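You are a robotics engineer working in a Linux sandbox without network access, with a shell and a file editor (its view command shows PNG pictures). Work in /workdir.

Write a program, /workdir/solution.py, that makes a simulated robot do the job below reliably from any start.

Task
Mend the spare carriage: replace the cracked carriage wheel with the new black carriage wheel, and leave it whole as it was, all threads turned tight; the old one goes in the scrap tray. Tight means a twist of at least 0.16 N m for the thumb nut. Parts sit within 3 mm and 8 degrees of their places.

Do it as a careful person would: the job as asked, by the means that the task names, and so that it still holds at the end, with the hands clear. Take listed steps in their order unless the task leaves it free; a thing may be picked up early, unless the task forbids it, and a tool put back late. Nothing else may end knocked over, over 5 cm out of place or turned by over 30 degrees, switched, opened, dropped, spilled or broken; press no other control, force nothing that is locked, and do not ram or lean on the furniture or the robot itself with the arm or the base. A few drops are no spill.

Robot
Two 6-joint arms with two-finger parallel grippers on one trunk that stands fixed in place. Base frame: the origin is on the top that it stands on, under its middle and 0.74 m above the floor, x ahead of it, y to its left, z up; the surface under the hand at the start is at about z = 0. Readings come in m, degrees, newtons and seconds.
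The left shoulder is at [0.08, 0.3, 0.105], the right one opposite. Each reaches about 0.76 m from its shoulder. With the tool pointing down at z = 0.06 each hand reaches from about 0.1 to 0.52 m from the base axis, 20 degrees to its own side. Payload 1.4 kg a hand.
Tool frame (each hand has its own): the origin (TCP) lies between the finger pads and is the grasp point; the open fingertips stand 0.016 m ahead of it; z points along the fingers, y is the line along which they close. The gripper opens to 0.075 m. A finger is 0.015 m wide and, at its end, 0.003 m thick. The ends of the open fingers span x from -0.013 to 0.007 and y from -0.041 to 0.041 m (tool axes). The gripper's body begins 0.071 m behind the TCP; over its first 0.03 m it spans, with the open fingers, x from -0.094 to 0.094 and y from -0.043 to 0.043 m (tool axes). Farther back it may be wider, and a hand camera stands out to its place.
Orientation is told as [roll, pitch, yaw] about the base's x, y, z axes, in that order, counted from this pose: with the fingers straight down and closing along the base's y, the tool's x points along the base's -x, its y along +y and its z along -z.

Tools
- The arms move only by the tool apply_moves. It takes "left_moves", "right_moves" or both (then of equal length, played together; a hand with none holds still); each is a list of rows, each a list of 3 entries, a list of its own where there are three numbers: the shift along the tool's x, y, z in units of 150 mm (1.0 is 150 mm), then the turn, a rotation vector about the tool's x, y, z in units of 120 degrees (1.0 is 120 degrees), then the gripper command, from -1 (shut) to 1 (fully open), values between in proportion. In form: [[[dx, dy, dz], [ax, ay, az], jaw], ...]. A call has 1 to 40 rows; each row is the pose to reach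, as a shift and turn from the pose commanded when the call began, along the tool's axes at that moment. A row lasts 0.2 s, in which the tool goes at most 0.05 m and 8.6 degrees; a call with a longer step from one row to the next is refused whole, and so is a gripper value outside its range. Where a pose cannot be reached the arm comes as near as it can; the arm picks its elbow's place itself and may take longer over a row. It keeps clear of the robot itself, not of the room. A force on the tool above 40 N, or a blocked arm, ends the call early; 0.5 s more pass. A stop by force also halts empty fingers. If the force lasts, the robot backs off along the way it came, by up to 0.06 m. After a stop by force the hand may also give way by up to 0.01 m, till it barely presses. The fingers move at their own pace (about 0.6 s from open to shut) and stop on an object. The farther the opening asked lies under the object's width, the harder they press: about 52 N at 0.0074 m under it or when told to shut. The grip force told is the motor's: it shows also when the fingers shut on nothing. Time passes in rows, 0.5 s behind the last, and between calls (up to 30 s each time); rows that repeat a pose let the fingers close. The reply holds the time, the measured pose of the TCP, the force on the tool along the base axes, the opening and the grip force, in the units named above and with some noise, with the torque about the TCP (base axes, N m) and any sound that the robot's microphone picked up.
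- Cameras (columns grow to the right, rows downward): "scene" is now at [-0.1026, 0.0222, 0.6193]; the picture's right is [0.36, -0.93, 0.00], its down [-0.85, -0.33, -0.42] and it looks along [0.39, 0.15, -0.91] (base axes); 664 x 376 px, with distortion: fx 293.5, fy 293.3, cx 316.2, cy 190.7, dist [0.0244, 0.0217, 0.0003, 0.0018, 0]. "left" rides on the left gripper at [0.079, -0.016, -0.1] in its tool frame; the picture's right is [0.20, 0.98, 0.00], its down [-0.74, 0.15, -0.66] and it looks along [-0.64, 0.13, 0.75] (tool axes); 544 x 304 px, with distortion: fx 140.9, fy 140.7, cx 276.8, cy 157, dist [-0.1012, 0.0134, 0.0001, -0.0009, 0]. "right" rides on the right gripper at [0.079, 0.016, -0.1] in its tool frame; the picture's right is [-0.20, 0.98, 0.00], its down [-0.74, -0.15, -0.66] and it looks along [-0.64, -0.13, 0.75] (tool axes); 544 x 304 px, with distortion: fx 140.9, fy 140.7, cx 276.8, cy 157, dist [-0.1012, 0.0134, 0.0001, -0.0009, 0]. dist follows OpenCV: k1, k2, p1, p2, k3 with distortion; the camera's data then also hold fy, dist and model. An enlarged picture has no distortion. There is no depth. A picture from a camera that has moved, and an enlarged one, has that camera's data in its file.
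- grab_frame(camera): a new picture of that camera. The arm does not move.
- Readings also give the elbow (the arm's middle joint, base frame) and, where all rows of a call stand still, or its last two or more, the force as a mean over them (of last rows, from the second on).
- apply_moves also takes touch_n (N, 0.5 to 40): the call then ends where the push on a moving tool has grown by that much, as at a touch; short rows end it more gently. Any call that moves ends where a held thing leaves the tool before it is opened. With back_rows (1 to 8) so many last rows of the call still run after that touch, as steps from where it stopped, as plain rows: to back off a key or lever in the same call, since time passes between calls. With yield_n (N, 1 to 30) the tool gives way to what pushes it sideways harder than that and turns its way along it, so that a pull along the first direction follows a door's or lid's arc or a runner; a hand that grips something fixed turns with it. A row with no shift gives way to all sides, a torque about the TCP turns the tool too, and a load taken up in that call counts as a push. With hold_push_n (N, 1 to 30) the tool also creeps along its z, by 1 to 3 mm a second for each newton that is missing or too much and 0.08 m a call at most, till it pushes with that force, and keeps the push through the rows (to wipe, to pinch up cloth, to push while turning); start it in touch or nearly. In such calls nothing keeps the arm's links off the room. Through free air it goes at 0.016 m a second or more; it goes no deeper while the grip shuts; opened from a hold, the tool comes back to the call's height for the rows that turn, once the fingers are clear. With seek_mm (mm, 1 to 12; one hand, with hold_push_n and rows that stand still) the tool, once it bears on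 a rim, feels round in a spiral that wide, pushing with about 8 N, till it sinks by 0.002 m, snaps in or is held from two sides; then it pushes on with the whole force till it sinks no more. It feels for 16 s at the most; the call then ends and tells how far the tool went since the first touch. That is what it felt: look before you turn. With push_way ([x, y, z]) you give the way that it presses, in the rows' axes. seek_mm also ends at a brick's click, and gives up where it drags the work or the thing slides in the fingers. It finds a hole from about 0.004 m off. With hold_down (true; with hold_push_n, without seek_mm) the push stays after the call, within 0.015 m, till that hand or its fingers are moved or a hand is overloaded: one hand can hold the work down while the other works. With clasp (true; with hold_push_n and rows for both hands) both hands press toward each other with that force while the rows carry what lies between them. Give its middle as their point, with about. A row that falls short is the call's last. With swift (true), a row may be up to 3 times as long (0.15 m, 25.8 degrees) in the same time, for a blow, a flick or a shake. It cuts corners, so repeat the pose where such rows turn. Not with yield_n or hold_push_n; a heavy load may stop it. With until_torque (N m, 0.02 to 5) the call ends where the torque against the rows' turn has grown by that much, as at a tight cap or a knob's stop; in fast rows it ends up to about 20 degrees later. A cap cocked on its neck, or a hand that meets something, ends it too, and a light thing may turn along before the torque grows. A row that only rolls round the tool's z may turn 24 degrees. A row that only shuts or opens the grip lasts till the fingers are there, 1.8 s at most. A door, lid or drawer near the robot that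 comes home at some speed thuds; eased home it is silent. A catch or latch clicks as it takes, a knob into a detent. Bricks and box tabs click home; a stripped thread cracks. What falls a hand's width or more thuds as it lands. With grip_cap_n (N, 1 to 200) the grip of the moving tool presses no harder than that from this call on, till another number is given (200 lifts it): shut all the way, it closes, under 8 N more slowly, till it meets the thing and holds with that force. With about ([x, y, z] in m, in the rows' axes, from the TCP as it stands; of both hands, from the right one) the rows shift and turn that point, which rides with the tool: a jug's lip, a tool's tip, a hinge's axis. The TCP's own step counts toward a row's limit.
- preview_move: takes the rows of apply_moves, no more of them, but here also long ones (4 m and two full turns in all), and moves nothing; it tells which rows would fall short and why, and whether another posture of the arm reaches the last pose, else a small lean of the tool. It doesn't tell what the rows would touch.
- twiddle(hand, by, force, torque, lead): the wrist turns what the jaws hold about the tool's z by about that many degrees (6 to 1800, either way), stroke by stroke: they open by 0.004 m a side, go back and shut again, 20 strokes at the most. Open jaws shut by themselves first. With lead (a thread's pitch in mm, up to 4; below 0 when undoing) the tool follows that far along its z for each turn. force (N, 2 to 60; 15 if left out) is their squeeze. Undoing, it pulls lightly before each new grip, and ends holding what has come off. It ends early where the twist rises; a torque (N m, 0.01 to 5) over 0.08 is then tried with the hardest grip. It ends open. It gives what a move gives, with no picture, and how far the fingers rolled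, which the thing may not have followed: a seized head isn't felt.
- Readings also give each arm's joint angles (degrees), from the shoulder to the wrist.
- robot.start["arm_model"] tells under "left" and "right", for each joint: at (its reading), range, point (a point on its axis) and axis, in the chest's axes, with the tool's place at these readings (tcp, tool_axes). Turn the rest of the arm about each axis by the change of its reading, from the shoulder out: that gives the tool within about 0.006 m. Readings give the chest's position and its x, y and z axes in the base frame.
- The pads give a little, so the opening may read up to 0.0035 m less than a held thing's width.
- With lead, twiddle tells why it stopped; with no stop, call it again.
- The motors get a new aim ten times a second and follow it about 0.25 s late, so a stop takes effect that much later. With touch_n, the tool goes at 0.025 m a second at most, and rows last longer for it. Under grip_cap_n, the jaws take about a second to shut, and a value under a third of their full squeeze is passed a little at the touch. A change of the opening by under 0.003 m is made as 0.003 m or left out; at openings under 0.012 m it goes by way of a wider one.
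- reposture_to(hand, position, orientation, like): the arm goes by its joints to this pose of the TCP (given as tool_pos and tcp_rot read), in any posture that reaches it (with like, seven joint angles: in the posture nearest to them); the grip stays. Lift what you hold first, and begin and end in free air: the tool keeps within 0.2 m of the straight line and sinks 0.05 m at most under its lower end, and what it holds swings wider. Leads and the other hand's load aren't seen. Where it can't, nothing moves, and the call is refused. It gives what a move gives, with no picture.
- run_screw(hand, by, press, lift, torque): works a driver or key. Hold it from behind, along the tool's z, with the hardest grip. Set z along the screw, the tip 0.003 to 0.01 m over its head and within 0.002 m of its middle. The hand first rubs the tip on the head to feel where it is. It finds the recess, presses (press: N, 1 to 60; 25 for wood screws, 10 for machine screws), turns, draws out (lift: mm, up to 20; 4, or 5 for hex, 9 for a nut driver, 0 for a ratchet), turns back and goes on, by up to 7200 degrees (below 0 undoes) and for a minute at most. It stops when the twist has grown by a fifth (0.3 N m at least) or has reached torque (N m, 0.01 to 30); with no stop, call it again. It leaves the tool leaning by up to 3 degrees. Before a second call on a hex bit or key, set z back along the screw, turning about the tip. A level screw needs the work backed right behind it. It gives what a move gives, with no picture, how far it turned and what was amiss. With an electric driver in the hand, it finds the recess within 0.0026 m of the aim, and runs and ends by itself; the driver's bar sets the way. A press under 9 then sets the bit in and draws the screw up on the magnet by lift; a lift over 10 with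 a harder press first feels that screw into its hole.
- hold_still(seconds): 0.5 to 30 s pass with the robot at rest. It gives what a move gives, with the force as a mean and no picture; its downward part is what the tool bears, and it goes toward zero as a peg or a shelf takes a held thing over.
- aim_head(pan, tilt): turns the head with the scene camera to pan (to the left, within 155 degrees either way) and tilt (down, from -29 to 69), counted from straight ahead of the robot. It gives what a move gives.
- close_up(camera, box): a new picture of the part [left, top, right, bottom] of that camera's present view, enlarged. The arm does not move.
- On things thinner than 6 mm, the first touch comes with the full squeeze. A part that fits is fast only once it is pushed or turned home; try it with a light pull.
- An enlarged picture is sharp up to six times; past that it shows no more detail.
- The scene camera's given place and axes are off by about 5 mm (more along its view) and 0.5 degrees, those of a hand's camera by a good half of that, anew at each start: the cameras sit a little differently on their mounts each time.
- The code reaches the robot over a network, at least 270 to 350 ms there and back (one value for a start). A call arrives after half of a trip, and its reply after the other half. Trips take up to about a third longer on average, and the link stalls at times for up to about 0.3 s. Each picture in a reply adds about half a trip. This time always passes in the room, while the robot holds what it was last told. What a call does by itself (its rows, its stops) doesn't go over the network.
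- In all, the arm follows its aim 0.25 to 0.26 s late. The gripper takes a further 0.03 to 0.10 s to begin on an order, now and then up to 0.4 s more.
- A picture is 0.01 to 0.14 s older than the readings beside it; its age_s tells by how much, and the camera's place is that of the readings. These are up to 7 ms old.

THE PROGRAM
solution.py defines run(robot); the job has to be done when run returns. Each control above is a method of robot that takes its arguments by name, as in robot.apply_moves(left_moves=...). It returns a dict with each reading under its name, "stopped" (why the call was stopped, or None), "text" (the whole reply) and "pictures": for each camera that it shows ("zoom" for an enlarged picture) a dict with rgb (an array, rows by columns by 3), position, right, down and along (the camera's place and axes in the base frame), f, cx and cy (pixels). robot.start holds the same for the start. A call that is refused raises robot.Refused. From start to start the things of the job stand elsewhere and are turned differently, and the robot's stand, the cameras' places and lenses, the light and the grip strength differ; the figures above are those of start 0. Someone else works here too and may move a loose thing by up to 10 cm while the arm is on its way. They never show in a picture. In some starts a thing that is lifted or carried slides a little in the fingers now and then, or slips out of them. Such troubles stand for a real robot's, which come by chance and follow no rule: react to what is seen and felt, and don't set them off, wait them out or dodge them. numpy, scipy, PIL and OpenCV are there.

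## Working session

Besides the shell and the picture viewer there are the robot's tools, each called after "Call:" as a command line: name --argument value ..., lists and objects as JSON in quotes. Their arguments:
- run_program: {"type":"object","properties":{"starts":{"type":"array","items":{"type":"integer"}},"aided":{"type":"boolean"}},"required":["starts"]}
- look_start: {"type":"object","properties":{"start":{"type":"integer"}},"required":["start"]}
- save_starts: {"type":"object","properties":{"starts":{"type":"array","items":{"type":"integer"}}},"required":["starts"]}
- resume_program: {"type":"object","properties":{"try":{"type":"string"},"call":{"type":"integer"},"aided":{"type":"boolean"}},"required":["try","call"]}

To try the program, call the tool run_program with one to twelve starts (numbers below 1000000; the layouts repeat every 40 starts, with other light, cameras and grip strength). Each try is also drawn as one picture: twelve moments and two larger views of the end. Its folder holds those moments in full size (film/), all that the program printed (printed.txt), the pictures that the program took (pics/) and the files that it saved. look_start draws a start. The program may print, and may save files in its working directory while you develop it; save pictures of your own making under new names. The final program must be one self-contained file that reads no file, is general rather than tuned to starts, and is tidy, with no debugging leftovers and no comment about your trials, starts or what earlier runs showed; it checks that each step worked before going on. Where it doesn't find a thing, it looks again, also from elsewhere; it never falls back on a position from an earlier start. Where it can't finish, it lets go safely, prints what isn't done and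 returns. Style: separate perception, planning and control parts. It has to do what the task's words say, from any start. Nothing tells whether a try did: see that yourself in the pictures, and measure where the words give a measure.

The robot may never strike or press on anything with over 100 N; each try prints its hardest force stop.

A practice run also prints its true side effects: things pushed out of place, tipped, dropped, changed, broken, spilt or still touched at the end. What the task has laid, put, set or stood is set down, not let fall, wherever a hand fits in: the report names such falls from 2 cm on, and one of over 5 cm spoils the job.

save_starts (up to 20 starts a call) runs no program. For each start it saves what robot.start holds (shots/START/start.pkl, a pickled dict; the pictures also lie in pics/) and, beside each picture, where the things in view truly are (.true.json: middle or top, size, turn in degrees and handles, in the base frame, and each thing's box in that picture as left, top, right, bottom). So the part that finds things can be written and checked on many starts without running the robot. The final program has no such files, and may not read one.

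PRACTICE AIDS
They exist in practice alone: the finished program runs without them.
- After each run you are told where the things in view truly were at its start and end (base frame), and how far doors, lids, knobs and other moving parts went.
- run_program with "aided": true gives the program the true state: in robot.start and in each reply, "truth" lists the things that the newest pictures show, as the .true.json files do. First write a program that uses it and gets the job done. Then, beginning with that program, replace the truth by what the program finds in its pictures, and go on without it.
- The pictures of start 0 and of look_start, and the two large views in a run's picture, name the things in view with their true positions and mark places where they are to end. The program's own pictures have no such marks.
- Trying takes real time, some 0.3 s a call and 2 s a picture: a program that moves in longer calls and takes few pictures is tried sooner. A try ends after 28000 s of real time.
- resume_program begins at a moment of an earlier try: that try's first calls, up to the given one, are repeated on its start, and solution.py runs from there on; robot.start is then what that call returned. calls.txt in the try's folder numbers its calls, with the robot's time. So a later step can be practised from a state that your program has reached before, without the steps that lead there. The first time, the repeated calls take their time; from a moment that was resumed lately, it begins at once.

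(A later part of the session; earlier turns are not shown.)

```bash
cd /workdir && cat src/i_job.py
```

```text
# ======================================================================
# The job
# ======================================================================

class Job:
    """Takes the carriage apart, swaps the wheel and builds it up again."""

    ATTEMPTS = 6
    PANS, TILT = (0, 30, -30), 58

    def __init__(self, robot):
        self.robot, self.bench = robot, Bench()
        left, right = Arm(robot, "left"), Arm(robot, "right")
        self.workers = [Worker(self.bench, left, right), Worker(self.bench, right, left)]
        self.overviews, self.shunned, self.reserved = [], [], []

    # ---- looking round

    def overview(self, pan):
        self.robot.aim_head(pan=pan, tilt=self.TILT)
        picture = Picture(self.robot.grab_frame(camera="scene")["pictures"]["scene"])
        body = [entry for worker in self.workers for entry in worker.arm.chain.body(worker.arm.joints)]
        self.overviews = self.overviews[-5:] + [Overview(picture, picture.pose, body)]
        return self.overviews[-1]

    def viewpoints(self):
        """Overviews with the arms at rest, then with each arm swung out of the way."""
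        for worker in self.workers:
            worker.rest()
        yield from map(self.overview, self.PANS)
        for worker in self.workers:
            arm, side = worker.arm, np.sign(worker.arm.chain.foot[1])
            for swing, reach in ((-40 * side, 0.2), (0, 0.33)):
                worker.travel(arm.hovering(swing, reach))
                yield self.overview(30 * side)
            worker.rest()

    def spot_things(self, view, parts):
        """Look for the carriage and for lost parts in the newest overview; True once all are found."""
        bench = self.bench
        if bench.carriage is None:
            found = view.find(self.robot, CARRIAGE_KIND, [])
            if found is None:
                return False
            bench.set_carriage(found[1], palest_post(found[0]))
        for part in parts:
            if part.place == "lost":
                found = view.find(self.robot, part.kind, bench.things(), None if part.pose is None else part.pose[:3, 3])
                if found is not None:
                    part.place, part.pose = "table", found[1]
        return all(part.place != "lost" for part in parts)

    def map_room(self):
        self.bench.room = Room(self.overviews, self.bench.things())

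    def survey(self):
        """Find the carriage, the tray and the new wheel, and map the room round them."""
        bench = self.bench
        wanted = [bench.tray, bench.new_wheel]
        for worker in self.workers:
            worker.arm.calibrate()
        for pan in self.PANS:
            self.spot_things(self.overview(pan), wanted)
        self.map_room()
        for count, view in enumerate(self.viewpoints(), 1):
            if self.spot_things(view, wanted) and count >= len(self.PANS):
                break
        else:
            raise Trouble("the carriage, the scrap tray or the new wheel is not found")
        self.map_room()
        self.workers.sort(key=lambda worker: np.linalg.norm(bench.carriage[:2, 3] - worker.arm.chain.foot))

    def reserve_room(self):
        """Keep the small parts off the best place for the bulky top plate."""
        transfer = self.plan_transfer(self.bench.top_plate, "table", self.workers[0], self.workers[0])
        self.reserved = [] if transfer is None else placed(TOP_PLATE, transfer.end)

    def search(self, part):
        if part.place == "lost" and not any(self.spot_things(view, [part]) for view in self.viewpoints()):
            raise Trouble(f"the {part.kind.name} is not found")

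    # ---- steps; each can be taken up again from wherever it broke off

    def engage(self, worker):
        for other in self.workers:
            if other is not worker:
                other.rest()
        worker.arm.calibrate()
        return worker

    def plan_transfer(self, part, place, worker, taker):
        bench, planner = self.bench, worker.planner(part)
        if place == "carriage":
            ends = planner.ways_to_hold(bench.carriage @ part.seat)
            costs = np.zeros(len(ends))
        elif place == "tray":
            ends, costs = planner.places_in_tray()
        else:
            ends, costs = planner.places_on_table(taker.arm, self.shunned + (self.reserved if part.kind.round else []))
        if not ends:
            return None
        if worker.part is part:
            return planner.delivery(inverse(worker.hold), ends, costs, place == "carriage")
        return planner.transfer(planner.ways_to_hold(bench.pose_of(part)), ends, costs, place == "carriage")

    def bring(self, part, place, taker=None):
        """Move a part to its seat on the carriage, into the tray, or to a free place on the table."""
        self.search(part)
        if place == "tray":
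            self.search(self.bench.tray)
        taker, plans = taker or self.workers[0], []
        for worker in [worker for worker in self.workers if worker.part is part] or self.workers:
            transfer = self.plan_transfer(part, place, worker, taker)
            if transfer is not None:
                plans.append((transfer.cost + 3.0 * len(plans), worker, transfer))
                if transfer.cost < 3.0:
                    break
        if not plans:
            raise Trouble(f"no arm can bring the {part.kind.name} to the {place}")
        _, worker, transfer = min(plans, key=lambda plan: plan[0])
        if worker.part is not part:
            self.engage(worker).take(part, transfer)
        if place == "carriage":
            worker.fit_on(transfer.end)
        else:
            worker.set_down(transfer.end, place)

    def turner(self, nut):
        """A worker that can turn a nut, and its strokes."""
        for worker in self.workers:
            strokes = worker.planner(nut).strokes()
            if strokes is not None:
                return self.engage(worker), strokes
        raise Trouble("no arm can turn the thumb nut")

    def remove(self, part):
        if part.kind is NUT_KIND and part.place == "carriage" and part.lift < Worker.FREE_LIFT:
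            worker, strokes = self.turner(part)
            worker.unscrew(part, strokes)
        self.search(part)
        if part.place != "table":
            self.bring(part, "table")

    def scrap(self, part):
        self.bring(part, "tray")

    def install(self, part):
        if part.place != "carriage":
            self.bring(part, "carriage")
        if part.kind is NUT_KIND:
            worker, strokes = self.turner(part)
            worker.screw_down(part, strokes)

    def steps(self):
        bench = self.bench
        stack = [bench.spacer, bench.top_plate]
        return ([(self.remove, part) for part in bench.nuts + stack[::-1]] + [(self.scrap, bench.cracked_wheel)]
                + [(self.install, part) for part in [bench.new_wheel] + stack + bench.nuts])

    def recover(self):
        """After trouble: note what has left the fingers, and get the hands clear."""
        for worker in self.workers:
            worker.recover()

    def run(self):
        self.survey()
        self.reserve_room()
        for step, part in self.steps():
            for attempt in range(self.ATTEMPTS):
                try:
                    step(part)
                    break
                except Trouble as trouble:
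                    self.note(trouble)
                    self.recover()
            else:
                raise Trouble(f"could not {step.__name__} the {part.kind.name}")
        for worker in self.workers:
            worker.rest()

    def note(self, trouble):
        print("Trying again:", trouble)


def run(robot):
    job = Job(robot)
    try:
        job.run()
    except Trouble as trouble:
        print("Not done:", trouble)
```

```bash
cd /workdir && cat src/c_fit.py src/d_scene.py src/dd_eye.py
```

```text
# ======================================================================
# Perception: fitting models to pictures
# ======================================================================

class Picture:
    """A picture with its camera. 'pose' is the camera's place as the robot reads it."""

    def __init__(self, shot):
        self.rgb = cv2.GaussianBlur(np.asarray(shot["rgb"], np.float32), (0, 0), 0.7)
        self.height, self.width = self.rgb.shape[:2]
        self.focal, self.centre = float(shot["f"]), np.array([shot["cx"], shot["cy"]], float)
        axes = np.array([shot["right"], shot["down"], shot["along"]], float).T
        self.pose = frame(Rotation.from_matrix(axes).as_matrix(), shot["position"])
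        self.distortion = np.array(shot.get("dist", np.zeros(5)), float)
        self.floor = 0.06 * float(np.percentile(self.rgb, 80)) + 2.0

    def logs(self, rgb):
        return np.log(rgb + self.floor)

    def project(self, points):
        """Pixels of points given in the camera's frame."""
        flat = points[..., :2] / np.maximum(points[..., 2:], 0.01)
        if self.distortion.any():
            squared = np.minimum((flat ** 2).sum(-1, keepdims=True), 6.0)
            flat = flat * (1 + self.distortion[0] * squared + self.distortion[1] * squared ** 2)
        return flat * self.focal + self.centre

    def rays(self, pixels):
        """Directions of pixels in the camera's frame."""
        matrix = np.array([[self.focal, 0, self.centre[0]], [0, self.focal, self.centre[1]], [0, 0, 1]])
        flat = cv2.undistortPoints(np.array(pixels, float).reshape(-1, 1, 2), matrix, self.distortion)[:, 0]
        return np.c_[flat, np.ones(len(flat))]

    def inside(self, pixels, margin=0):
        return ((pixels >= margin) & (pixels <= (self.width - 1 - margin, self.height - 1 - margin))).all(-1)

    def colours(self, pixels):
        pixels = np.asarray(pixels, np.float32)
        return cv2.remap(self.rgb, pixels[..., 0], pixels[..., 1], cv2.INTER_LINEAR, borderMode=cv2.BORDER_REPLICATE)

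    def paint(self, canvas, model, values):
        """Fill the outlines of a model that is given in the camera's frame."""
        for (piece, at), value in zip(model, values):
            if len(piece.hull):
                points = moved(at, piece.hull)
                if points[:, 2].max() > 0.02:
                    pixels = np.clip(self.project(points), -8000, 8000).round().astype(np.int32)
                    cv2.fillConvexPoly(canvas, cv2.convexHull(pixels), value)
        return canvas

    def outline(self, model):
        return self.paint(np.zeros((self.height, self.width), np.uint8), model, itertools.repeat(1))


def spread(metres, degrees):
    """How far off a guessed pose may be, along and about its own three axes."""
    return np.r_[np.broadcast_to(metres, 3), np.radians(np.broadcast_to(degrees, 3))]


class Fit:
    """Fits a model's edges to a picture. Poses lead from the model to the camera.

    'cover' is a model, in the camera's frame, of what stands in front.
    """

    def __init__(self, picture, model, guess, doubt, cover=()):
        self.picture, self.model, self.guess, self.doubt = picture, model, guess, doubt
        self.covered = picture.outline(cover)
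        self.pose, self.share, self.count, self.covariance = guess, 0.0, 0, np.diag(doubt ** 2)

    def samples(self, pose, with_hidden=False):
        """The model's edge samples that show at this pose."""
        eye = inverse(pose)[:3, 3]
        rows, layers = [], []
        for layer, (piece, at) in enumerate(self.model, 1):
            edges = piece.edges(moved(inverse(at), eye))
            rows.append(np.c_[moved(at, edges[:, :3]), edges[:, 3:6] @ at[:3, :3].T, edges[:, 6]])
            layers.append(np.full(len(edges), layer))
        rows, layers = np.vstack(rows), np.concatenate(layers)
        picture = self.picture
        canvas = picture.paint(np.zeros_like(self.covered), placed(self.model, pose), itertools.count(1))
        if not with_hidden:
            canvas[self.covered > 0] = 255
        canvas = cv2.dilate(canvas, np.ones((7, 7), np.uint8))
        points = moved(pose, rows[:, :3])
        pixels = picture.project(points)
        within = picture.inside(pixels, 3)
        u, v = np.clip(pixels, 0, (picture.width - 1, picture.height - 1)).astype(int).T
        return rows[(points[:, 2] > 0.03) & np.where(within, canvas[v, u] <= layers, with_hidden)]

    def in_picture(self, rows, pose):
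        """Pixels and outward normals of edge samples."""
        pixels = self.picture.project(moved(pose, rows[:, :3]))
        along = unit(self.picture.project(moved(pose, rows[:, :3] + 1e-4 * rows[:, 3:6])) - pixels)
        return pixels, np.c_[-along[:, 1], along[:, 0]]

    @staticmethod
    def agreement(kinds, step):
        """How well a step in log colour suits each kind of edge (1: fully)."""
        signed = np.einsum("n...c,nc->n...", step, CONTRAST_WEIGHTS[kinds])
        unsigned = np.abs(step).max(-1) / CONTRASTS["any"][1]
        return np.where((kinds == ANY).reshape((-1,) + (1,) * (signed.ndim - 1)), unsigned, signed)

    def search(self, reach, turns=(0.0,), scales=(1.0,), keep=3):
        """The best poses among those that show the model up to 'reach' pixels elsewhere."""
        picture = self.picture
        logs = cv2.GaussianBlur(picture.logs(picture.rgb), (0, 0), 1.6)
        steps = np.arange(-reach, reach + 1, 2 if reach < 50 else 3).astype(int)
        shifts = np.stack(np.meshgrid(steps, steps), -1).reshape(-1, 2)
        found = []
        for turn, scale in itertools.product(turns, scales):
            pose = frame(self.guess[:3, :3], self.guess[:3, 3] * scale) @ spin("z", turn)
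            rows = self.samples(pose, with_hidden=True)
            rows = rows[::max(1, len(rows) // 130)]
            if len(rows) < 8:
                continue
            pixels, normals = self.in_picture(rows, pose)
            sides, shown = [], True
            for offset in (-3.0 * normals, 3.0 * normals):
                spots = (pixels + offset).round().astype(int)[:, None] + shifts
                u, v = np.clip(spots[..., 0], 0, picture.width - 1), np.clip(spots[..., 1], 0, picture.height - 1)
                shown = shown & (u == spots[..., 0]) & (v == spots[..., 1]) & (self.covered[v, u] == 0)
                sides.append(logs[v, u])
            merit = np.clip(self.agreement(rows[:, 6].astype(int), sides[0] - sides[1]), -0.5, 1.0)
            score = np.where(shown, merit, 0.15).mean(0)
            for _ in range(keep):
                best = int(np.argmax(score))
                middle = pixels.mean(0)
                before, after = unit(picture.rays([middle, middle + shifts[best]]))
                found.append((score[best], from_twist(np.r_[0, 0, 0, np.cross(before, after)]) @ pose))
                score[np.abs(shifts - shifts[best]).max(1) < 9] = -9.0
        return [pose for _, pose in sorted(found, key=lambda item: -item[0])[:keep]]

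    def nearest_edges(self, rows, pixels, normals, reach):
        """For each sample, how far along its normal the most likely edge lies, and its merit."""
        offsets = np.arange(-reach - 3.0, reach + 3.01, 0.5)
        profile = self.picture.colours(pixels[:, None] + offsets[None, :, None] * normals[:, None])
        logs = self.picture.logs(profile)
        slope = np.linalg.norm(profile[:, 2:] - profile[:, :-2], axis=-1)[:, 3:-3]
        merit = self.agreement(rows[:, 6].astype(int), logs[:, :-8] - logs[:, 8:])[:, 1:-1]
        before, here, after = slope[:, :-2], slope[:, 1:-1], slope[:, 2:]
        offsets = offsets[5:-5]
        merit = np.where((here >= before) & (here > after), np.clip(merit, 0, 1.5), 0.0)
        best = np.argmax(merit * np.exp(-0.5 * (offsets / reach) ** 2), 1)
        pick = np.arange(len(rows)), best
        bend = np.minimum(before[pick] - 2 * here[pick] + after[pick], -1e-6)
        fine = np.clip(0.25 * (before[pick] - after[pick]) / bend, -0.25, 0.25)
        return offsets[best] + fine, np.minimum(merit[pick], 1.0)

    def refine(self, pose, reaches=(9, 6, 4, 3, 2)):
        """Draw the model onto the picture's edges; gives (share of edges met, their number, pose, covariance)."""
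        prior = np.diag(self.doubt ** -2.0)
        for reach in reaches:
            rows = self.samples(pose)
            if len(rows) < 10:
                return 0.0, 0, pose, np.diag(self.doubt ** 2)
            pixels, normals = self.in_picture(rows, pose)
            offsets, merit = self.nearest_edges(rows, pixels, normals, reach)
            targets = pixels + offsets[:, None] * normals
            for _ in range(4):
                points = moved(pose, rows[:, :3])
                miss = ((targets - self.picture.project(points)) * normals).sum(1)
                across = -(normals * points[:, :2]).sum(1) / points[:, 2]
                pull = (np.c_[normals, across] * (self.picture.focal / points[:, 2:])) @ pose[:3, :3]
                slopes = np.c_[pull, np.cross(rows[:, :3], pull)]
                weights = np.where(merit > 0.25, merit, 0.0) / (1 + (miss / (0.35 * reach)) ** 2) ** 2 / 1.5
                normal_matrix = slopes.T @ (weights[:, None] * slopes) + prior
                off_guess = to_twist(inverse(self.guess) @ pose)
                pose = pose @ from_twist(np.linalg.solve(normal_matrix, slopes.T @ (weights * miss) - prior @ off_guess))
        met = (merit > 0.3) & (np.abs(miss) < 1.3)
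        return float(met.mean()), int(met.sum()), pose, np.linalg.inv(normal_matrix)

    def solve(self, reach=0, turns=(0.0,), scales=(1.0,)):
        starts = [self.guess] + (self.search(reach, turns, scales) if reach else [])
        self.share, self.count, self.pose, self.covariance = max(
            (self.refine(start) for start in starts), key=lambda result: result[0] * result[1])
        return self



# ======================================================================
# Perception: the scene
# ======================================================================

def close_up(robot, camera, wide, points, margin=10, least=90, most=380):
    """An enlarged picture of the part of a camera's view that holds points (in its frame)."""
    size = np.array([wide.width, wide.height], float)
    pixels = np.clip(wide.project(points), 0, size)
    low, high = pixels.min(0) - margin, pixels.max(0) + margin
    half = np.clip(((high - low) / size).max() * size[0], least, most) * size / size[0] / 2
    middle = np.clip((low + high) / 2, half, size - half)
    box = [int(round(v)) for v in (*(middle - half), *(middle + half))]
    return Picture(robot.close_up(camera=camera, box=box)["pictures"]["zoom"])


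def on_level(eye, ray, z):
    """Where a ray from the eye meets a height."""
    return eye + ray * (z - eye[2]) / min(ray[2], -1e-6)


class Overview:
    """A picture of the table. 'body' is a model of the robot; 'seeds' are points that mostly show bare table."""

    BEFORE_THE_TRUNK = np.array([(x, y, 0.0) for x in np.arange(0.09, 0.26, 0.01) for y in np.arange(-0.18, 0.181, 0.01)])

    def __init__(self, picture, camera, body, seeds=BEFORE_THE_TRUNK):
        self.picture, self.to_camera = picture, inverse(camera)
        self.body = placed(body, self.to_camera)
        self.hidden = picture.outline(self.body) > 0
        logs = picture.logs(cv2.GaussianBlur(picture.rgb, (0, 0), 0.8))
        steep = np.hypot(*np.gradient(logs, axis=(0, 1))).max(-1)
        seeds, shown = self.pixels(seeds)
        seeds = tuple(index[shown | ~shown.any()] for index in seeds)
        table = np.median(logs[seeds], 0)
        self.tint = logs - table
        warmth = (self.tint @ (1, 0, -1)) / max(table[0] - table[2], 0.2)
        plain = (np.abs(warmth) < 0.5) & (np.abs(self.tint @ (1, -2, 1)) < 0.13) & ~self.hidden
        plain &= steep < max(0.03, 4.0 * np.median(steep[seeds]))
        self.plain = cv2.morphologyEx(plain.astype(np.uint8), cv2.MORPH_OPEN, np.ones((5, 5), np.uint8)) > 0
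        labels = cv2.connectedComponents(self.plain.astype(np.uint8), connectivity=4)[1]
        self.table = self.plain & np.isin(labels, np.flatnonzero(np.bincount(labels[seeds]) > 15))

    def pixels(self, points):
        """Row and column of points, and whether the picture shows them."""
        points = moved(self.to_camera, points)
        pixels = self.picture.project(points)
        u, v = np.clip(pixels, 0, (self.picture.width - 1, self.picture.height - 1)).round().astype(int).T
        return (v, u), self.picture.inside(pixels) & (points[:, 2] > 0.05) & ~self.hidden[v, u]

    def outline(self, model, margin=0):
        mask = self.picture.outline(placed(model, self.to_camera))
        return cv2.dilate(mask, np.ones((2 * margin + 1,) * 2, np.uint8)) > 0

    def spots(self, kind, known, most=5):
        """Places on the table where a thing of this kind may stand, the likeliest first."""
        weights, step, size, height = kind.look
        cell, corner, cells = 3 * MM, np.array([0.0, -0.75, height]), (275, 500)
        points = corner + cell * np.c_[np.indices(cells).reshape(2, -1).T, np.zeros(np.prod(cells))]
        pixels, shown = self.pixels(points)
        strange = shown & ~(self.plain | self.outline(known + TRUNK, 1))[pixels]
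        strength = np.clip((self.tint @ weights - step[0]) / (step[1] - step[0]), 0, 1)[pixels] * strange
        clutter = np.where(shown, strange, 0.5)

        def mean_between(values, inner, outer):
            steps = np.arange(-int(outer / cell), int(outer / cell) + 1) * cell
            radii = np.hypot(*np.meshgrid(steps, steps))
            ring = ((radii >= inner) & (radii <= outer)).astype(np.float32)
            return cv2.filter2D(values.reshape(cells).astype(np.float32), -1, ring / ring.sum())

        score = mean_between(strength, 0, size) * (1.05 - mean_between(clutter, 1.5 * size + 0.012, 2 * size + 0.03)) ** 2
        score = cv2.GaussianBlur(score, (0, 0), 0.3 * size / cell)
        peaks = np.flatnonzero((score == ndimage.maximum_filter(score, int(3 * size / cell))) & (score > 0.02))
        return list(points[peaks[np.argsort(-score.ravel()[peaks])][:most]] * (1, 1, 0))

    def examine(self, robot, kind, spot, known):
        """Enlarge a spot and fit the kind's model there; gives the fit and the pose on the table."""
        guess = self.to_camera @ upright(spot)
        around = circle_points(kind.radius * 1.25, kind.height / 2, np.linspace(0, 2 * np.pi, 12))
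        picture = close_up(robot, "scene", self.picture, moved(guess, around), least=self.picture.width / 6)
        reach = int(min(max(0.017, 0.4 * kind.radius) * picture.focal / guess[2, 3], 75))
        doubt = spread((0.03, 0.03, 0.006), (0.7, 0.7, 0.01 if kind.round else 8.0))
        fit = Fit(picture, kind.model, guess, doubt, self.body + placed(known, self.to_camera)).solve(reach, kind.turns)
        pose, eye = picture.pose @ fit.pose, picture.pose[:3, 3]
        return fit, upright(on_level(eye, pose[:3, 3] - eye, 0.0), heading(pose))

    def find(self, robot, kind, known, near=None):
        """The fit and pose of a thing of this kind that is not among the known things, or None."""
        spots = self.spots(kind, known)
        if near is not None:
            spots.sort(key=lambda spot: np.linalg.norm(spot - near) > 0.16)
        for spot in spots:
            fit, pose = self.examine(robot, kind, spot, known)
            if fit.share > 0.65 and fit.count >= 0.45 * len(fit.samples(fit.pose, with_hidden=True)):
                return fit, pose
        return None


def palest_post(fit):
    """The post whose wheel is the palest in a fit of the whole carriage: the cracked wheel is not black."""
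    picture, shades = fit.picture, []
    canvas = picture.paint(np.zeros_like(fit.covered), placed(fit.model, fit.pose), itertools.count(1))
    for post in POSTS:
        tyre = next(k for k, (_, at) in enumerate(fit.model, 1) if np.allclose(at[:3, 3], (*post, WHEEL_SEAT)))
        shown = cv2.erode((canvas == tyre).astype(np.uint8), np.ones((3, 3), np.uint8)) > 0
        shades.append(np.median(picture.rgb[shown].mean(1)) if shown.sum() > 10 else 0.0)
    return int(np.argmax(shades))


class Room:
    """What the overviews show of the room: where the table is free, and what stands on it.

    Where the table does not show, something is taken to stand, as tall as it may be.
    """

    CELL, CORNER, CELLS = 0.01, np.array([-0.15, -0.85, 0.0]), (111, 171, 41)

    def __init__(self, overviews, known):
        points = self.CORNER + self.CELL * np.indices(self.CELLS).reshape(3, -1).T
        clear, taken, free = (np.zeros(self.CELLS, bool) for _ in range(3))
        for view in overviews:
            pixels, shown = view.pixels(points)
            explained = view.outline(known + TRUNK, 5)
            plain = cv2.dilate(view.plain.astype(np.uint8), np.ones((5, 5), np.uint8)) > 0
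            clear |= (shown & (plain | explained)[pixels]).reshape(self.CELLS)
            free |= (shown & view.table[pixels]).reshape(self.CELLS)
            taken |= shown.reshape(self.CELLS)
        solid = taken[..., :1] & ~np.logical_or.accumulate(clear, 2)
        self.distances = self.CELL * (ndimage.distance_transform_edt(~solid) - ndimage.distance_transform_edt(solid))
        self.elbow_room = self.CELL * ndimage.distance_transform_edt(free[..., 0])

    def clearance(self, points):
        """How far points are from whatever stands in the room; below zero within it."""
        cells = np.moveaxis((points - self.CORNER) / self.CELL, -1, 0)
        return ndimage.map_coordinates(self.distances, cells, order=1, mode="nearest")

    def elbow_room_at(self, points):
        """How far the bare table reaches round points."""
        cells = np.moveaxis((points - self.CORNER)[..., :2] / self.CELL, -1, 0)
        return ndimage.map_coordinates(self.elbow_room, cells, order=1)

    def free_spots(self, radius):
        """Places on the table with that much bare table all round."""
        cells = 2 * np.argwhere(self.elbow_room[::2, ::2] > radius)
        return self.CORNER + self.CELL * np.c_[cells, np.zeros(len(cells))]


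class Part:
    """A loose thing. 'seat' is its place in the carriage's frame, 'lift' how far it stands over that.

    'place' is "carriage", "table", "tray", "hand" or "lost"; 'pose' is where it was last known to be.
    """

    def __init__(self, kind, seat=None):
        self.kind, self.seat, self.pose, self.lift, self.tight = kind, seat, None, 0.0, True
        self.place = "lost" if seat is None else "carriage"


class Bench:
    """Where the things are, as far as that is known."""

    def __init__(self):
        self.carriage, self.room = None, None
        self.tray, self.new_wheel = Part(TRAY_KIND), Part(NEW_WHEEL_KIND)
        self.nuts, self.top_plate = self.on_posts([NUT_KIND] * 3, NUT_SEAT), Part(TOP_PLATE_KIND, shift(z=TOP_PLATE_SEAT))
        self.cracked_wheel, self.spacer, self.parts = None, None, []

    @staticmethod
    def on_posts(kinds, z):
        return [Part(kind, shift(*post, z)) for kind, post in zip(kinds, POSTS)]

    def set_carriage(self, pose, cracked_post):
        wheels = self.on_posts([CRACKED_WHEEL_KIND if k == cracked_post else NEW_WHEEL_KIND for k in range(3)], WHEEL_SEAT)
        spacers = self.on_posts([SPACER_KIND] * 3, SPACER_SEAT)
        self.carriage, self.cracked_wheel, self.spacer = pose, wheels[cracked_post], spacers[cracked_post]
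        self.new_wheel.seat = self.cracked_wheel.seat
        self.parts = [self.tray, self.new_wheel, *wheels, *spacers, self.top_plate, *self.nuts]

    def pose_of(self, part):
        return self.carriage @ shift(z=part.lift) @ part.seat if part.place == "carriage" else part.pose

    def carriage_model(self, unsure=None, without=None):
        """The carriage as it is now, in its own frame; the edges of an unsure part are not to be trusted."""
        def model(part):
            faint = part is unsure or part.kind in (SPACER_KIND, CRACKED_WHEEL_KIND)
            return masked(part.kind.model) if faint and part is not self.top_plate else part.kind.model

        return make_carriage([(model(part), shift(z=part.lift) @ part.seat) for part in self.parts
                              if part.place == "carriage" and part is not without])

    def things(self, without=None, hollow=False):
        """A model of all that is known on the table; 'hollow' gives the tray as its walls."""
        model = placed(NEST + self.carriage_model(without=without), self.carriage) if self.parts else []
        for part in self.parts:
            if part.place in ("table", "tray") and part is not without:
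                model += placed(TRAY_WALLS if hollow and part is self.tray else part.kind.model, part.pose)
        return model


# ======================================================================
# Perception: the hand camera
# ======================================================================

class Eye:
    """Measures things with an arm's hand camera, and from them where the tool truly is."""

    GOOD = 0.6

    def __init__(self, bench, arm):
        self.bench, self.arm, self.knows_carriage = bench, arm, False

    def fit(self, model, pose, doubt, reach, turns=(0.0,), in_front=(), margin=10):
        arm = self.arm
        to_camera = inverse(arm.camera)
        hull = np.vstack([moved(at, piece.hull) for piece, at in placed(model, to_camera @ pose)])
        cover = placed(make_hand(arm.opening), inverse(arm.mount)) + placed(in_front, to_camera)
        return Fit(arm.close_up(hull, margin), model, to_camera @ pose, doubt, cover).solve(reach, turns)

    def carriage(self, load=(), unsure=None):
        """Learn the tool's pose from the carriage; 'load' is a model of what the hand holds."""
        searches = [(0, (0.0,)), (24, (0.0,)), (70, (-8.0, -4.0, 0.0, 4.0, 8.0))]
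        for reach, turns in searches if self.knows_carriage else searches[2:]:
            fit = self.fit(self.bench.carriage_model(unsure), self.bench.carriage, spread(0.02, 6.0), reach, turns, load)
            if fit.share > (self.GOOD if reach else 0.8) and fit.count > 40:
                self.arm.learn_pose(fit, self.bench.carriage)
                self.knows_carriage = True
                return
        raise Trouble("the hand camera does not show the carriage")

    def posts_over(self, kind, pose):
        """The ends of the posts that stand out of a part."""
        top = moved(pose, kind.model[0][0].hull)[:, 2].max()
        feet = moved(self.bench.carriage, np.c_[POSTS, np.full(3, top)])
        return [entry for foot in feet if top < POST_TOP and np.linalg.norm(foot[:2] - pose[:2, 3]) < kind.radius
                for entry in placed(make_post(POST_TOP - top), shift(*foot))]

    def part(self, kind, pose, doubt, reach=24):
        """The pose of a part that is expected near a pose, or None."""
        fit = self.fit(kind.model, pose, doubt, reach, in_front=self.posts_over(kind, pose))
        return self.arm.camera @ fit.pose if fit.share > self.GOOD and fit.count > 12 else None

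    def lift_of(self, nut):
        """How far a nut stands over its seat."""
        self.carriage(unsure=nut)
        pose = self.part(NUT_KIND, self.bench.pose_of(nut), spread((0.4 * MM, 0.4 * MM, 4 * MM), (2.0, 2.0, 0.01)))
        if pose is None:
            raise Trouble("the thumb nut is not seen on its post")
        return pose[2, 3] - NUT_SEAT

    def hold_on(self, kind, hold):
        """A held part's pose in the tool's frame, or None; it can slide along the pads and pivot between them."""
        for doubt, reach in ((spread((3 * MM, 0.7 * MM, 3 * MM), (1.0, 3.0, 0.01 if kind.round else 1.5)), 24),
                             (spread((6 * MM, 1 * MM, 6 * MM), (2.0, 12.0, 0.01 if kind.round else 3.0)), 60)):
            pose = self.part(kind, self.arm.tool @ hold, doubt, reach)
            if pose is not None:
                return inverse(self.arm.tool) @ pose
        return None

    def locate(self, part, load=(), near=False):
        """Measure a part that stands on the table or in the tray; False if it is not seen there."""
        kind, arm = part.kind, self.arm
        doubt = spread((0.015, 0.015, 0.004), (1.5, 1.5, 0.01 if kind.round else 6.0))
        turns = (0.0,) if kind.round or near else (-6.0, 0.0, 6.0)
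        fit = self.fit(kind.model, part.pose, doubt, 24 if near else 90, turns, load, 10 if near else 24)
        if fit.share <= self.GOOD or fit.count <= 15:
            return False
        arm.learn_pose(fit, part.pose, spread((0.03, 0.03, 0.5 * MM), (0.2, 0.2, 90.0)))
        pose, eye = arm.camera @ fit.pose, arm.camera[:3, 3]
        part.pose = upright(on_level(eye, pose[:3, 3] - eye, part.pose[2, 3]), heading(pose))
        return True
```

```bash
cd /workdir && cat src/e_kin.py src/f_plan.py dev/trace.py dev/show.sh dev/build.sh
```

```text
# ======================================================================
# Planning: the arm's chain
# ======================================================================

class Chain:
    """Kinematics of one arm over its six moving joints, in the base frame; takes stacks of postures too."""

    def __init__(self, start, side):
        model = start["arm_model"][side]
        chest = frame(np.array(start["chest axes"], float).T, start["chest position"])
        self.moving = [i for i, (low, high) in enumerate(model["range"]) if high > low]
        self.rest = np.array(model["at"], float)[self.moving]
        self.low, self.high = np.array(model["range"], float)[self.moving].T
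        self.points = moved(chest, model["point"])[self.moving]
        self.axes = unit(np.array(model["axis"])[self.moving] @ chest[:3, :3].T)
        axes = Rotation.from_matrix(np.array(model["tool_axes"]).T).as_matrix()
        self.tool = chest @ frame(axes, model["tcp"])
        self.foot = self.points[0, :2]

    def links(self, joints):
        """How each link has moved from the model's posture, and where its joint is."""
        turns = rotations(self.axes * np.radians(joints - self.rest)[..., None])
        links = np.zeros(turns.shape[:-2] + (4, 4))
        links[..., :3, :3], links[..., 3, 3] = turns, 1.0
        links[..., :3, 3] = self.points - (turns @ self.points[..., None])[..., 0]
        for k in range(1, len(self.axes)):
            links[..., k, :, :] = links[..., k - 1, :, :] @ links[..., k, :, :]
        return links, (links[..., :3, :3] @ self.points[..., None])[..., 0] + links[..., :3, 3]

    def pose(self, joints):
        return self.links(joints)[0][..., -1, :, :] @ self.tool

    def pose_and_slopes(self, joints):
        """The tool's pose, and its shift (m) and turn (radians) for a degree of each joint."""
        links, points = self.links(joints)
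        pose = links[..., -1, :, :] @ self.tool
        axes = (links[..., :3, :3] @ self.axes[..., None])[..., 0]
        slopes = np.concatenate([np.cross(axes, pose[..., None, :3, 3] - points), axes], -1)
        return pose, np.radians(np.swapaxes(slopes, -1, -2))

    def seed(self, target):
        """The model's posture, swung round toward a target."""
        joints = np.zeros(target.shape[:-2] + (1,)) + self.rest
        way = bearing(target[..., :2, 3] - self.foot) - bearing(self.tool[:2, 3] - self.foot)
        joints[..., 0] += wrapped(way) * np.sign(self.axes[0, 2])
        return joints

    def joints_for(self, target, seed=None, lever=0.1, margin=0.0):
        """The joints nearest to a pose, and how far that falls short (turns weighed by 'lever')."""
        low, high, scale = self.low + margin, self.high - margin, np.r_[1, 1, 1, lever, lever, lever]
        joints = np.clip(self.seed(target) if seed is None else np.zeros(target.shape[:-2] + (1,)) + seed, low, high)

        def step_for(slopes, miss):
            across = np.swapaxes(slopes, -1, -2)
            return np.linalg.solve(across @ slopes + 1e-9 * np.eye(6), across @ miss[..., None])[..., 0]

        for _ in range(25):
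            pose, slopes = self.pose_and_slopes(joints)
            miss, slopes = pose_error(target, pose) * scale, slopes * scale[:, None]
            step = step_for(slopes, miss)
            stuck = ((joints <= low) & (step < 0)) | ((joints >= high) & (step > 0))
            if stuck.any():
                step = step_for(slopes * ~stuck[..., None, :], miss)
            size = np.abs(step).max(-1, keepdims=True)
            if size.max() < 2e-3:
                break
            joints = np.clip(joints + step / np.maximum(1.0, size / 25.0), low, high)
        return joints, np.linalg.norm(miss, axis=-1)

    def bones(self, joints):
        """The ends of the arm's links, from the table to the back of the hand."""
        links, points = self.links(joints)
        back = (links[..., -1, :, :] @ self.tool @ shift(*BACK_OF_HAND))[..., None, :3, 3]
        return np.concatenate([points, back], -2)

    def body(self, joints):
        """A rough model of the whole arm."""
        ball = unit([p for p in itertools.product((-1, 0, 1), repeat=3) if any(p)])
        bones = self.bones(joints)
        balls = bones[:, None] + LINK_RADIUS * ball
        links = [Piece(np.vstack(ends)) for ends in zip(balls, balls[1:])] + [Piece(bones[2] + ELBOW_RADIUS * ball)]
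        return model_of(*links) + placed(model_of(*HAND_BODY), self.pose(joints))


# ======================================================================
# Planning: grips, places and routes
# ======================================================================
# Far places are reached with the fingers leaning outward, about the line along
# which they close; the pads then still lie flat on an upright part.

LEANS = (0, 5, 10, 15, 20, 25, 30, 35, 40, -10, -20)
YAW_STEP = 15
YAWS = np.arange(-135, 136, YAW_STEP)
OVER_POSTS = POST_TOP + 14 * MM


def grip_on(kind, lean, turn=0.0):
    """The tool's pose in a part's frame."""
    angle = np.radians(lean)
    beyond = (kind.point[2] - kind.tip - 6 * MM * abs(np.sin(angle))) / np.cos(angle)
    return upright(kind.point, turn) @ spin("y", -lean) @ frame(FINGERS_DOWN) @ shift(z=beyond - FINGERTIP)


def raised(pose, height):
    return shift(z=height) @ pose


def rise_for(pose, on_post):
    """How far a part is lifted straight up from a pose."""
    return max(OVER_POSTS - pose[2, 3], 0.024) if on_post else 0.04


def finger_points(opening):
    """Points on the fingers' outsides, from the tips up."""
    sections = ((16, -6, 6, 3), (3, -16, 8, 6), (-11, -27, 9, 8.5), (-35, -48, 10, 16), (-60, -70, 12, 25))
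    return np.array([(x * MM, side * (opening / 2 + thick * MM), z * MM) for z, x0, x1, thick in sections
                     for x in np.linspace(x0, x1, 3) for side in (1, -1)])


def body_points():
    """Points on the hand's body and camera."""
    grids = [np.linspace(low, high, np.ceil((high - low) / (0.025, 0.025, 0.06)).astype(int)[k] + 1)[:, k]
             for low, high in ((box.hull.min(0), box.hull.max(0)) for box in HAND_BODY[:2]) for k in range(3)]
    return np.array([point for box in (grids[:3], grids[3:]) for point in itertools.product(*box)])


BODY_POINTS = body_points()


class Boxes:
    """The pieces of a model as boxes, to keep clear of."""

    def __init__(self, model):
        spans = [(piece.hull.min(0), piece.hull.max(0), at) for piece, at in model if len(piece.hull)]
        self.into = [inverse(at @ frame(pos=(low + high) / 2)) for low, high, at in spans]
        self.halves = [(high - low) / 2 for low, high, _ in spans]

    def clearance(self, points):
        least = np.full(points.shape[:-1], 1.0)
        for into, half in zip(self.into, self.halves):
            out = np.abs(moved(into, points)) - half
            least = np.minimum(least, np.linalg.norm(np.maximum(out, 0), axis=-1) + np.minimum(out.max(-1), 0))
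        return least


def shortfall(clearance, wanted):
    """By what share the least clearance of each set of points falls short of the wanted one."""
    return np.maximum(0.0, 1.0 - clearance.min(-1) / wanted)


class Transfer:
    """How an arm is to move a part: its grip, and the part's poses at the start and at the end."""

    def __init__(self, cost, arm, grip, start, end):
        self.cost, self.arm, self.grip, self.start, self.end = cost, arm, grip, start, end


class Strokes:
    """How a nut is to be turned: with what lean, and between which headings (the first is the lower)."""

    def __init__(self, lean, low, high):
        self.lean, self.low, self.high, self.grip = lean, low, high, grip_on(NUT_KIND, lean)


class Planner:
    """Plans for one arm that handles a part (or none), while the other arm rests."""

    def __init__(self, bench, arm, other, part=None):
        self.bench, self.arm, self.part = bench, arm, part
        self.boxes = Boxes(bench.things(without=part, hollow=True) + TRUNK)
        bones, tool = other.chain.bones(other.rest), other.chain.pose(other.rest)
        self.other = spatial.cKDTree(np.vstack([np.linspace(a, b, 6) for a, b in zip(bones, bones[1:])]
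                                               + [moved(tool, BODY_POINTS[::4]), tool[None, :3, 3]]))

    def outward(self, pose):
        return bearing(pose[:2, 3] - self.arm.chain.foot)

    def crowding(self, joints, points):
        """How near the arm comes to the room and to the other arm; 'points' are those of its hand."""
        wrist = self.arm.chain.bones(joints)[:, 3:]
        room = self.bench.room
        near_room = np.concatenate([room.clearance(points), room.clearance(wrist) - LINK_RADIUS], 1)
        near_arm = np.concatenate([self.other.query(points[:, ::3])[0], self.other.query(wrist)[0] - LINK_RADIUS], 1)
        return 1.5 * shortfall(near_room, 0.03) + 20.0 * shortfall(near_arm - LINK_RADIUS, 0.03) ** 2

    def grip_costs(self, poses, grip, on_post):
        """The cost of holding the part with a grip at each pose and above it; infinite if that cannot be."""
        tools = np.array(poses) @ grip
        joints, short = self.arm.joints_for(tools, margin=3.0)
        above = self.arm.joints_for(raised(tools, rise_for(poses[0], on_post) - 8 * MM), joints, margin=1.0)[1]
        costs, good = np.full(len(tools), np.inf), (short < 0.3 * MM) & (above < 0.3 * MM)
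        if good.any():
            tools, joints = tools[good], joints[good]
            body, fingers = moved(tools, BODY_POINTS), moved(tools, finger_points(self.part.kind.opening))
            near_body = np.minimum(self.boxes.clearance(body), body[..., 2])
            near_fingers = self.boxes.clearance(fingers[:, 12:] if on_post else fingers)
            costs[good] = (8.0 * shortfall(near_body, 0.02) ** 2 + 8.0 * shortfall(near_fingers, 0.01) ** 2
                           + self.crowding(joints, np.concatenate([body, fingers], 1)) + (joints[:, -1] / 90.0) ** 2
                           + np.where(np.minimum(near_body.min(1), near_fingers.min(1) + 3 * MM) < 3 * MM, np.inf, 0.0))
        return costs

    def ways_to_hold(self, pose, yaws=YAWS):
        """A round part may be thought of as turned any way."""
        return [upright(pose[:3, 3], self.outward(pose) + yaw) for yaw in yaws] if self.part.kind.round else [pose]

    def transfer(self, starts, ends, extra_costs, to_post=False, leans=LEANS):
        """The best way from one of the start poses to one of the end poses, or None."""
        best, kind = None, self.part.kind
        for lean, turn in itertools.product(leans, (0,) if kind.round else (0, 180)):
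            grip, cost = grip_on(kind, lean, turn), 0.3 * (lean / 10.0) ** 2
            if best is not None and cost > best.cost:
                continue
            taking = self.grip_costs(starts, grip, self.part.place == "carriage")
            if np.isfinite(taking).any():
                putting = self.grip_costs(ends, grip, to_post) + extra_costs
                cost += taking.min() + putting.min()
                if np.isfinite(cost) and (best is None or cost < best.cost):
                    best = Transfer(cost, self.arm, grip, starts[np.argmin(taking)], ends[np.argmin(putting)])
        return best

    def delivery(self, grip, ends, extra_costs, to_post):
        """The best of the end poses for a part that is held already, or None."""
        costs = self.grip_costs(ends, grip, to_post) + extra_costs
        return Transfer(costs.min(), self.arm, grip, None, ends[np.argmin(costs)]) if np.isfinite(costs.min()) else None

    def strokes(self):
        """The best lean and span for turning the part, a nut, on its post, or None."""
        seat = self.bench.carriage @ self.part.seat
        poses, choices = self.ways_to_hold(seat), []
        for lean in LEANS[:6]:
            costs = self.grip_costs(poses, grip_on(NUT_KIND, lean), True)
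            for steps in range(3, 9):
                choices += [(costs[k:k + steps + 1].mean() + 0.3 * (lean / 10.0) ** 2 + 16.0 / steps, lean, k, k + steps)
                            for k in range(len(costs) - steps)]
        cost, lean, low, high = min(choices)
        return Strokes(lean, *(self.outward(seat) + YAWS[[low, high]])) if np.isfinite(cost) else None

    def places_in_tray(self):
        """Poses on the tray's floor, and their costs."""
        offsets = [(x * 22 * MM, y * 14 * MM) for x in (0, -1, 1) for y in (0, -1, 1)]
        ways = [(way, 15.0 * np.hypot(*offset)) for offset in offsets
                for way in self.ways_to_hold(self.bench.tray.pose @ shift(*offset, TRAY_FLOOR), YAWS[5:-5:2])]
        return [pose for pose, _ in ways], np.array([cost for _, cost in ways])

    def places_on_table(self, taker, shunned):
        """Poses on bare table, handy for the arm that takes the part from there, and their costs."""
        kind, bench = self.part.kind, self.bench
        spots = bench.room.free_spots(0.6 * kind.radius + 0.012)
        costs = 3.0 * np.linalg.norm(spots - bench.carriage[:3, 3], axis=1)
        for arm in (self.arm, taker):
            reach = np.linalg.norm(spots[:, :2] - arm.chain.foot, axis=1)
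            costs += (np.maximum(0.0, np.abs(reach - 0.29) - 0.05) / 0.08) ** 2
        spots, costs = spots[costs < 10.0], costs[costs < 10.0]
        turns = np.array((0, -45, 45) if kind.round else (0, -30, 30, -60, 60, -90, 90))
        poses = np.tile(np.eye(4), (len(spots), len(turns), 1, 1))
        poses[..., :3, :3] = rotations(np.radians(bearing(spots[:, :2] - taker.chain.foot)[:, None] + turns)[..., None] * UP)
        poses[..., :3, 3] = spots[:, None]
        points = moved(poses, kind.footprint)
        keep_off = Boxes(bench.things(without=self.part) + TRUNK + shunned)
        room = np.minimum(keep_off.clearance(points), bench.room.elbow_room_at(points) + 0.01).min(-1)
        costs = costs[:, None] + (turns / 60.0) ** 2 + 4.0 * np.maximum(0.0, 1.0 - room / 0.06) ** 2
        costs[room < 0.02] = np.inf
        chosen = []
        for k in np.argsort(costs.min(1))[:np.isfinite(costs.min(1)).sum()]:
            if len(chosen) < 14 and (np.linalg.norm(spots[chosen] - spots[k], axis=1) > 0.035).all():
                chosen.append(k)
        usable = np.isfinite(costs[chosen])
        return list(poses[chosen][usable]), costs[chosen][usable]

    def route(self, goal, opening, load=()):
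        """Postures that lead to a pose of the tool, clear of everything; 'load' are points in the tool's frame."""
        arm, points = self.arm, np.vstack([BODY_POINTS, finger_points(opening), np.reshape(load, (-1, 3))])
        ends = np.array([arm.joints, arm.joints_for(goal, lever=0.03)[0]])
        tools, routes = arm.tool_at(ends), []
        for height, pull in itertools.product((0.0, 0.11, 0.15, 0.2), (0.0, 0.06, 0.13)):
            corners, away = tools.copy(), tools[:, :2, 3] - arm.chain.foot
            reach = np.linalg.norm(away, axis=1, keepdims=True)
            corners[:, :2, 3] -= unit(away) * np.clip(reach - max(0.2, reach.max() - 2 * pull), 0.0, 2 * pull)
            corners[:, 2, 3] = np.maximum(corners[:, 2, 3], height)
            stops = [ends[0], *arm.joints_for(corners, ends, lever=0.03, margin=1.0)[0], ends[1]]
            postures = np.vstack([np.linspace(a, b, self.rows_between(a, b) + 1)[1:] for a, b in zip(stops, stops[1:])]
                                 + [ends[1]])
            swept = moved(arm.tool_at(postures), points)
            near = np.minimum(self.boxes.clearance(swept), swept[..., 2])
            routes.append((0.05 * len(postures) + (6.0 * shortfall(near, 0.02) ** 2 + self.crowding(postures, swept)).sum(),
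                           postures))
        return min(routes, key=lambda item: item[0])[1]

    def rows_between(self, a, b):
        distance, angle = gap(self.arm.chain.pose(a), self.arm.chain.pose(b))
        return int(np.ceil(max(distance / 0.02, angle / 7.0, np.abs(a - b).max() / 7.0) - 0.02))


import pickle, time, traceback
np.set_printoptions(precision=1,suppress=True,linewidth=220)
_LOG=open('log.txt','w'); _S={'calls':0,'t':0.0,'pic':0,'depth':0,'truth':None,'F':{}}
def log(*a):
    print('%4d %6.1f'%(_S['calls'],_S['t']),'  '*_S['depth'],*[round(float(x),3) if isinstance(x,(float,np.floating)) else x for x in a],file=_LOG,flush=True)
class _Spy:
    def __init__(s,r): s.r=r; s.start=r.start; s.Refused=r.Refused
    def __getattr__(s,name):
        def call(**k):
            _S['calls']+=1
            r=getattr(s.r,name)(**k); _S['t']=r.get('time_s',_S['t'])
            if r.get('truth'): _S['truth']=r['truth']
            for side in ('left','right'):
                if side+'_ft_force' in r: _S['F'][side]=r[side+'_ft_force']
            t=r.get('text',''); 
            if r.get('stopped'): log('!! STOP',name,r['stopped'])
            for l in t.split('\n'):
                if any(w in l.lower() for w in ('sound','heard','thud','crack','click','short')) and 'truth' not in l: log('!! TEXT',l[:200])
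            return r
        return call
def _name(x):
    if isinstance(x,Part): return '%s(%s %.1f)'%(x.kind.name,x.place,x.lift*1e3)
    if isinstance(x,Kind): return x.name
    if isinstance(x,Strokes): return 'S%d/%.0f..%.0f'%(x.lean,x.low,x.high)
    if isinstance(x,Transfer): return 'T(cost %.1f lean %d end %s)'%(x.cost,round(np.degrees(np.arccos(-x.grip[2,2]))),_name(x.end))
    if isinstance(x,np.ndarray) and x.shape==(4,4): return '[%.1f %.1f %.1f h%.0f t%.1f]'%(*(x[:3,3]*1e3),heading(x),min(tilt(x),180-tilt(x)))
    if isinstance(x,(float,np.floating)): return '%.4g'%x
    if isinstance(x,(int,str,bool)) or x is None: return str(x)
    return ''
def _wrap(cls,name,after=None,enter=True):
    f=getattr(cls,name)
    def g(self,*a,**k):
        if enter: log('>',name,self.arm.side if hasattr(self,'arm') else '',*[n for n in map(_name,a) if n])
        _S['depth']+=enter
        try: r=f(self,*a,**k)
        finally: _S['depth']-=enter
        if after: after(self,r,*a,**k)
        return r
    g.__name__=name; setattr(cls,name,g)
def _save(fit,tag):
    im=np.clip(fit.picture.rgb[:,:,::-1],0,255).astype(np.uint8).copy()
    cs,_=cv2.findContours(fit.covered,cv2.RETR_LIST,cv2.CHAIN_APPROX_SIMPLE); cv2.drawContours(im,cs,-1,(255,0,255),1)
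    rows=fit.samples(fit.pose)
    if len(rows):
        px,n=fit.in_picture(rows,fit.pose); off,m=fit.nearest_edges(rows,px,n,2)
        for p,o,k in zip(px,off,m): cv2.circle(im,(int(p[0]*16),int(p[1]*16)),16,(0,255,0) if k>.3 and abs(o)<1.3 else (0,0,255),-1,cv2.LINE_AA,4)
    cv2.putText(im,'%d %s %.2f %d'%(_S['calls'],tag,fit.share,fit.count),(3,im.shape[0]-5),0,0.5,(0,255,255),1)
    cv2.imwrite('f%04d_%s.jpg'%(_S['calls'],tag),im)
_KINDS=(TRAY_KIND,TOP_PLATE_KIND,NUT_KIND,SPACER_KIND,NEW_WHEEL_KIND,CRACKED_WHEEL_KIND); _FITS=[]
def _fit(self,fit,model,pose,*a,**k):
    tag=next((k.name.replace(' ','') for k in _KINDS if k.model is model),'carriage')
    d=to_twist(inverse(fit.guess)@fit.pose); sd=np.sqrt(np.diag(fit.covariance))
    log('fit',tag,'%.2f'%fit.share,fit.count,'d',d[:3]*1e3,np.degrees(d[3:]),'sd',sd[:3]*1e3,np.degrees(sd[3:]))
    if fit.share<0.75 or tag not in('carriage','thumbnut'): _save(fit,tag)
def _exam(self,r,robot,kind,spot,known):
    log('examine',kind.name,spot*1e3,'%.2f'%r[0].share,r[0].count,_name(r[1])); _save(r[0],'scene')
def _state(tag):
    def f(self,r,*a,**k):
        arm=self if isinstance(self,Arm) else self.arm
        log(tag,_name(r),'tool',_name(arm.tool),'F',_S['F'].get(arm.side),'T',arm.twist,'o %.1f'%(arm.opening*1e3))
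    return f
def _settle(self,r,postures,*a,**k):
    e=pose_error(self.tool,self.tool_at(postures[-1])); log('settled',e[:3]*1e3,np.degrees(e[3:]),'sag',self.sag)
def _hold(self,r): log('hold',_name(inverse(self.hold)),'part',_name(inverse(self.bench.carriage)@self.arm.tool@self.hold),'o %.1f'%(self.arm.opening*1e3),'F',_S['F'].get(self.arm.side))
def _room(self,r):
    R=self.bench.room; im=np.dstack([np.clip(R.elbow_room*2500,0,255),np.clip(R.distances[...,10]*1500,0,255),(R.distances[...,10]<0)*255]).astype(np.uint8)
    cv2.imwrite('room%04d.png'%_S['calls'],cv2.resize(im[::-1,::-1],None,fx=4,fy=4,interpolation=0))
def _survey(self,r):
    b=self.bench; log('carriage',_name(b.carriage),'cracked',b.cracked_wheel.seat[:2,3]*1e3,'tray',_name(b.tray.pose),'wheel',_name(b.new_wheel.pose))
    pickle.dump((self.robot.start,b.carriage,b.tray.pose,b.new_wheel.pose,[(v.picture,v.body) for v in self.overviews]) if False else
                dict(carriage=b.carriage,tray=b.tray.pose,wheel=b.new_wheel.pose,dist=b.room.distances.astype(np.float16),elbow=b.room.elbow_room.astype(np.float16)),open('survey.pkl','wb'))
for n in ('take','set_down','fit_on','unscrew','screw_down','close_in','rest','recover','travel','rise'): _wrap(Worker,n)
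_wrap(Worker,'tighten',_state('tightened')); _wrap(Worker,'turn',_state('turned'),False); _wrap(Worker,'release',_state('released'),False)
_wrap(Worker,'check_hold',_hold,False); _wrap(Arm,'settle',_settle,False); _wrap(Arm,'press',_state('pressed'),False)
_wrap(Arm,'calibrate',lambda s,r: s.calibrated or log('NOT CALIBRATED',s.side),False)
_wrap(Eye,'fit',_fit,False); _wrap(Eye,'lift_of',lambda s,r,n: log('lift',r*1e3,'believed',n.lift*1e3),False); _wrap(Overview,'examine',_exam,False)
for n in ('remove','scrap','install'): _wrap(Job,n)
_wrap(Job,'survey',_survey); _wrap(Job,'map_room',_room,False); _wrap(Job,'note',lambda s,r,t: log('!! TROUBLE',str(t)),False)
_run=run
def run(robot):
    t=time.process_time()
    try: _run(_Spy(robot))
    except Exception:
        log(traceback.format_exc()); raise
    log('END cpu',time.process_time()-t)
#!/bin/bash
# usage: show.sh rundir [from_call [to_call]] : condensed log
awk -v a=${2:-0} -v b=${3:-99999} '$1>=a && $1<=b' $1/log.txt | grep -v "fit carriage 0.[89]\|settled\|> rest\|> travel\|> rise\|> close_in\|fit [a-z]* 0.[789]\|fit [a-z]* 1.00" | awk '!(/turned True/ && / T -?0\.[01]/)' | sed 's/  */ /g' | cut -c1-150
#!/bin/bash
# usage: build.sh [extra files]
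cd /workdir; cat src/*.py "$@" > solution.py; python3 -m py_compile solution.py && rm -rf __pycache__
```

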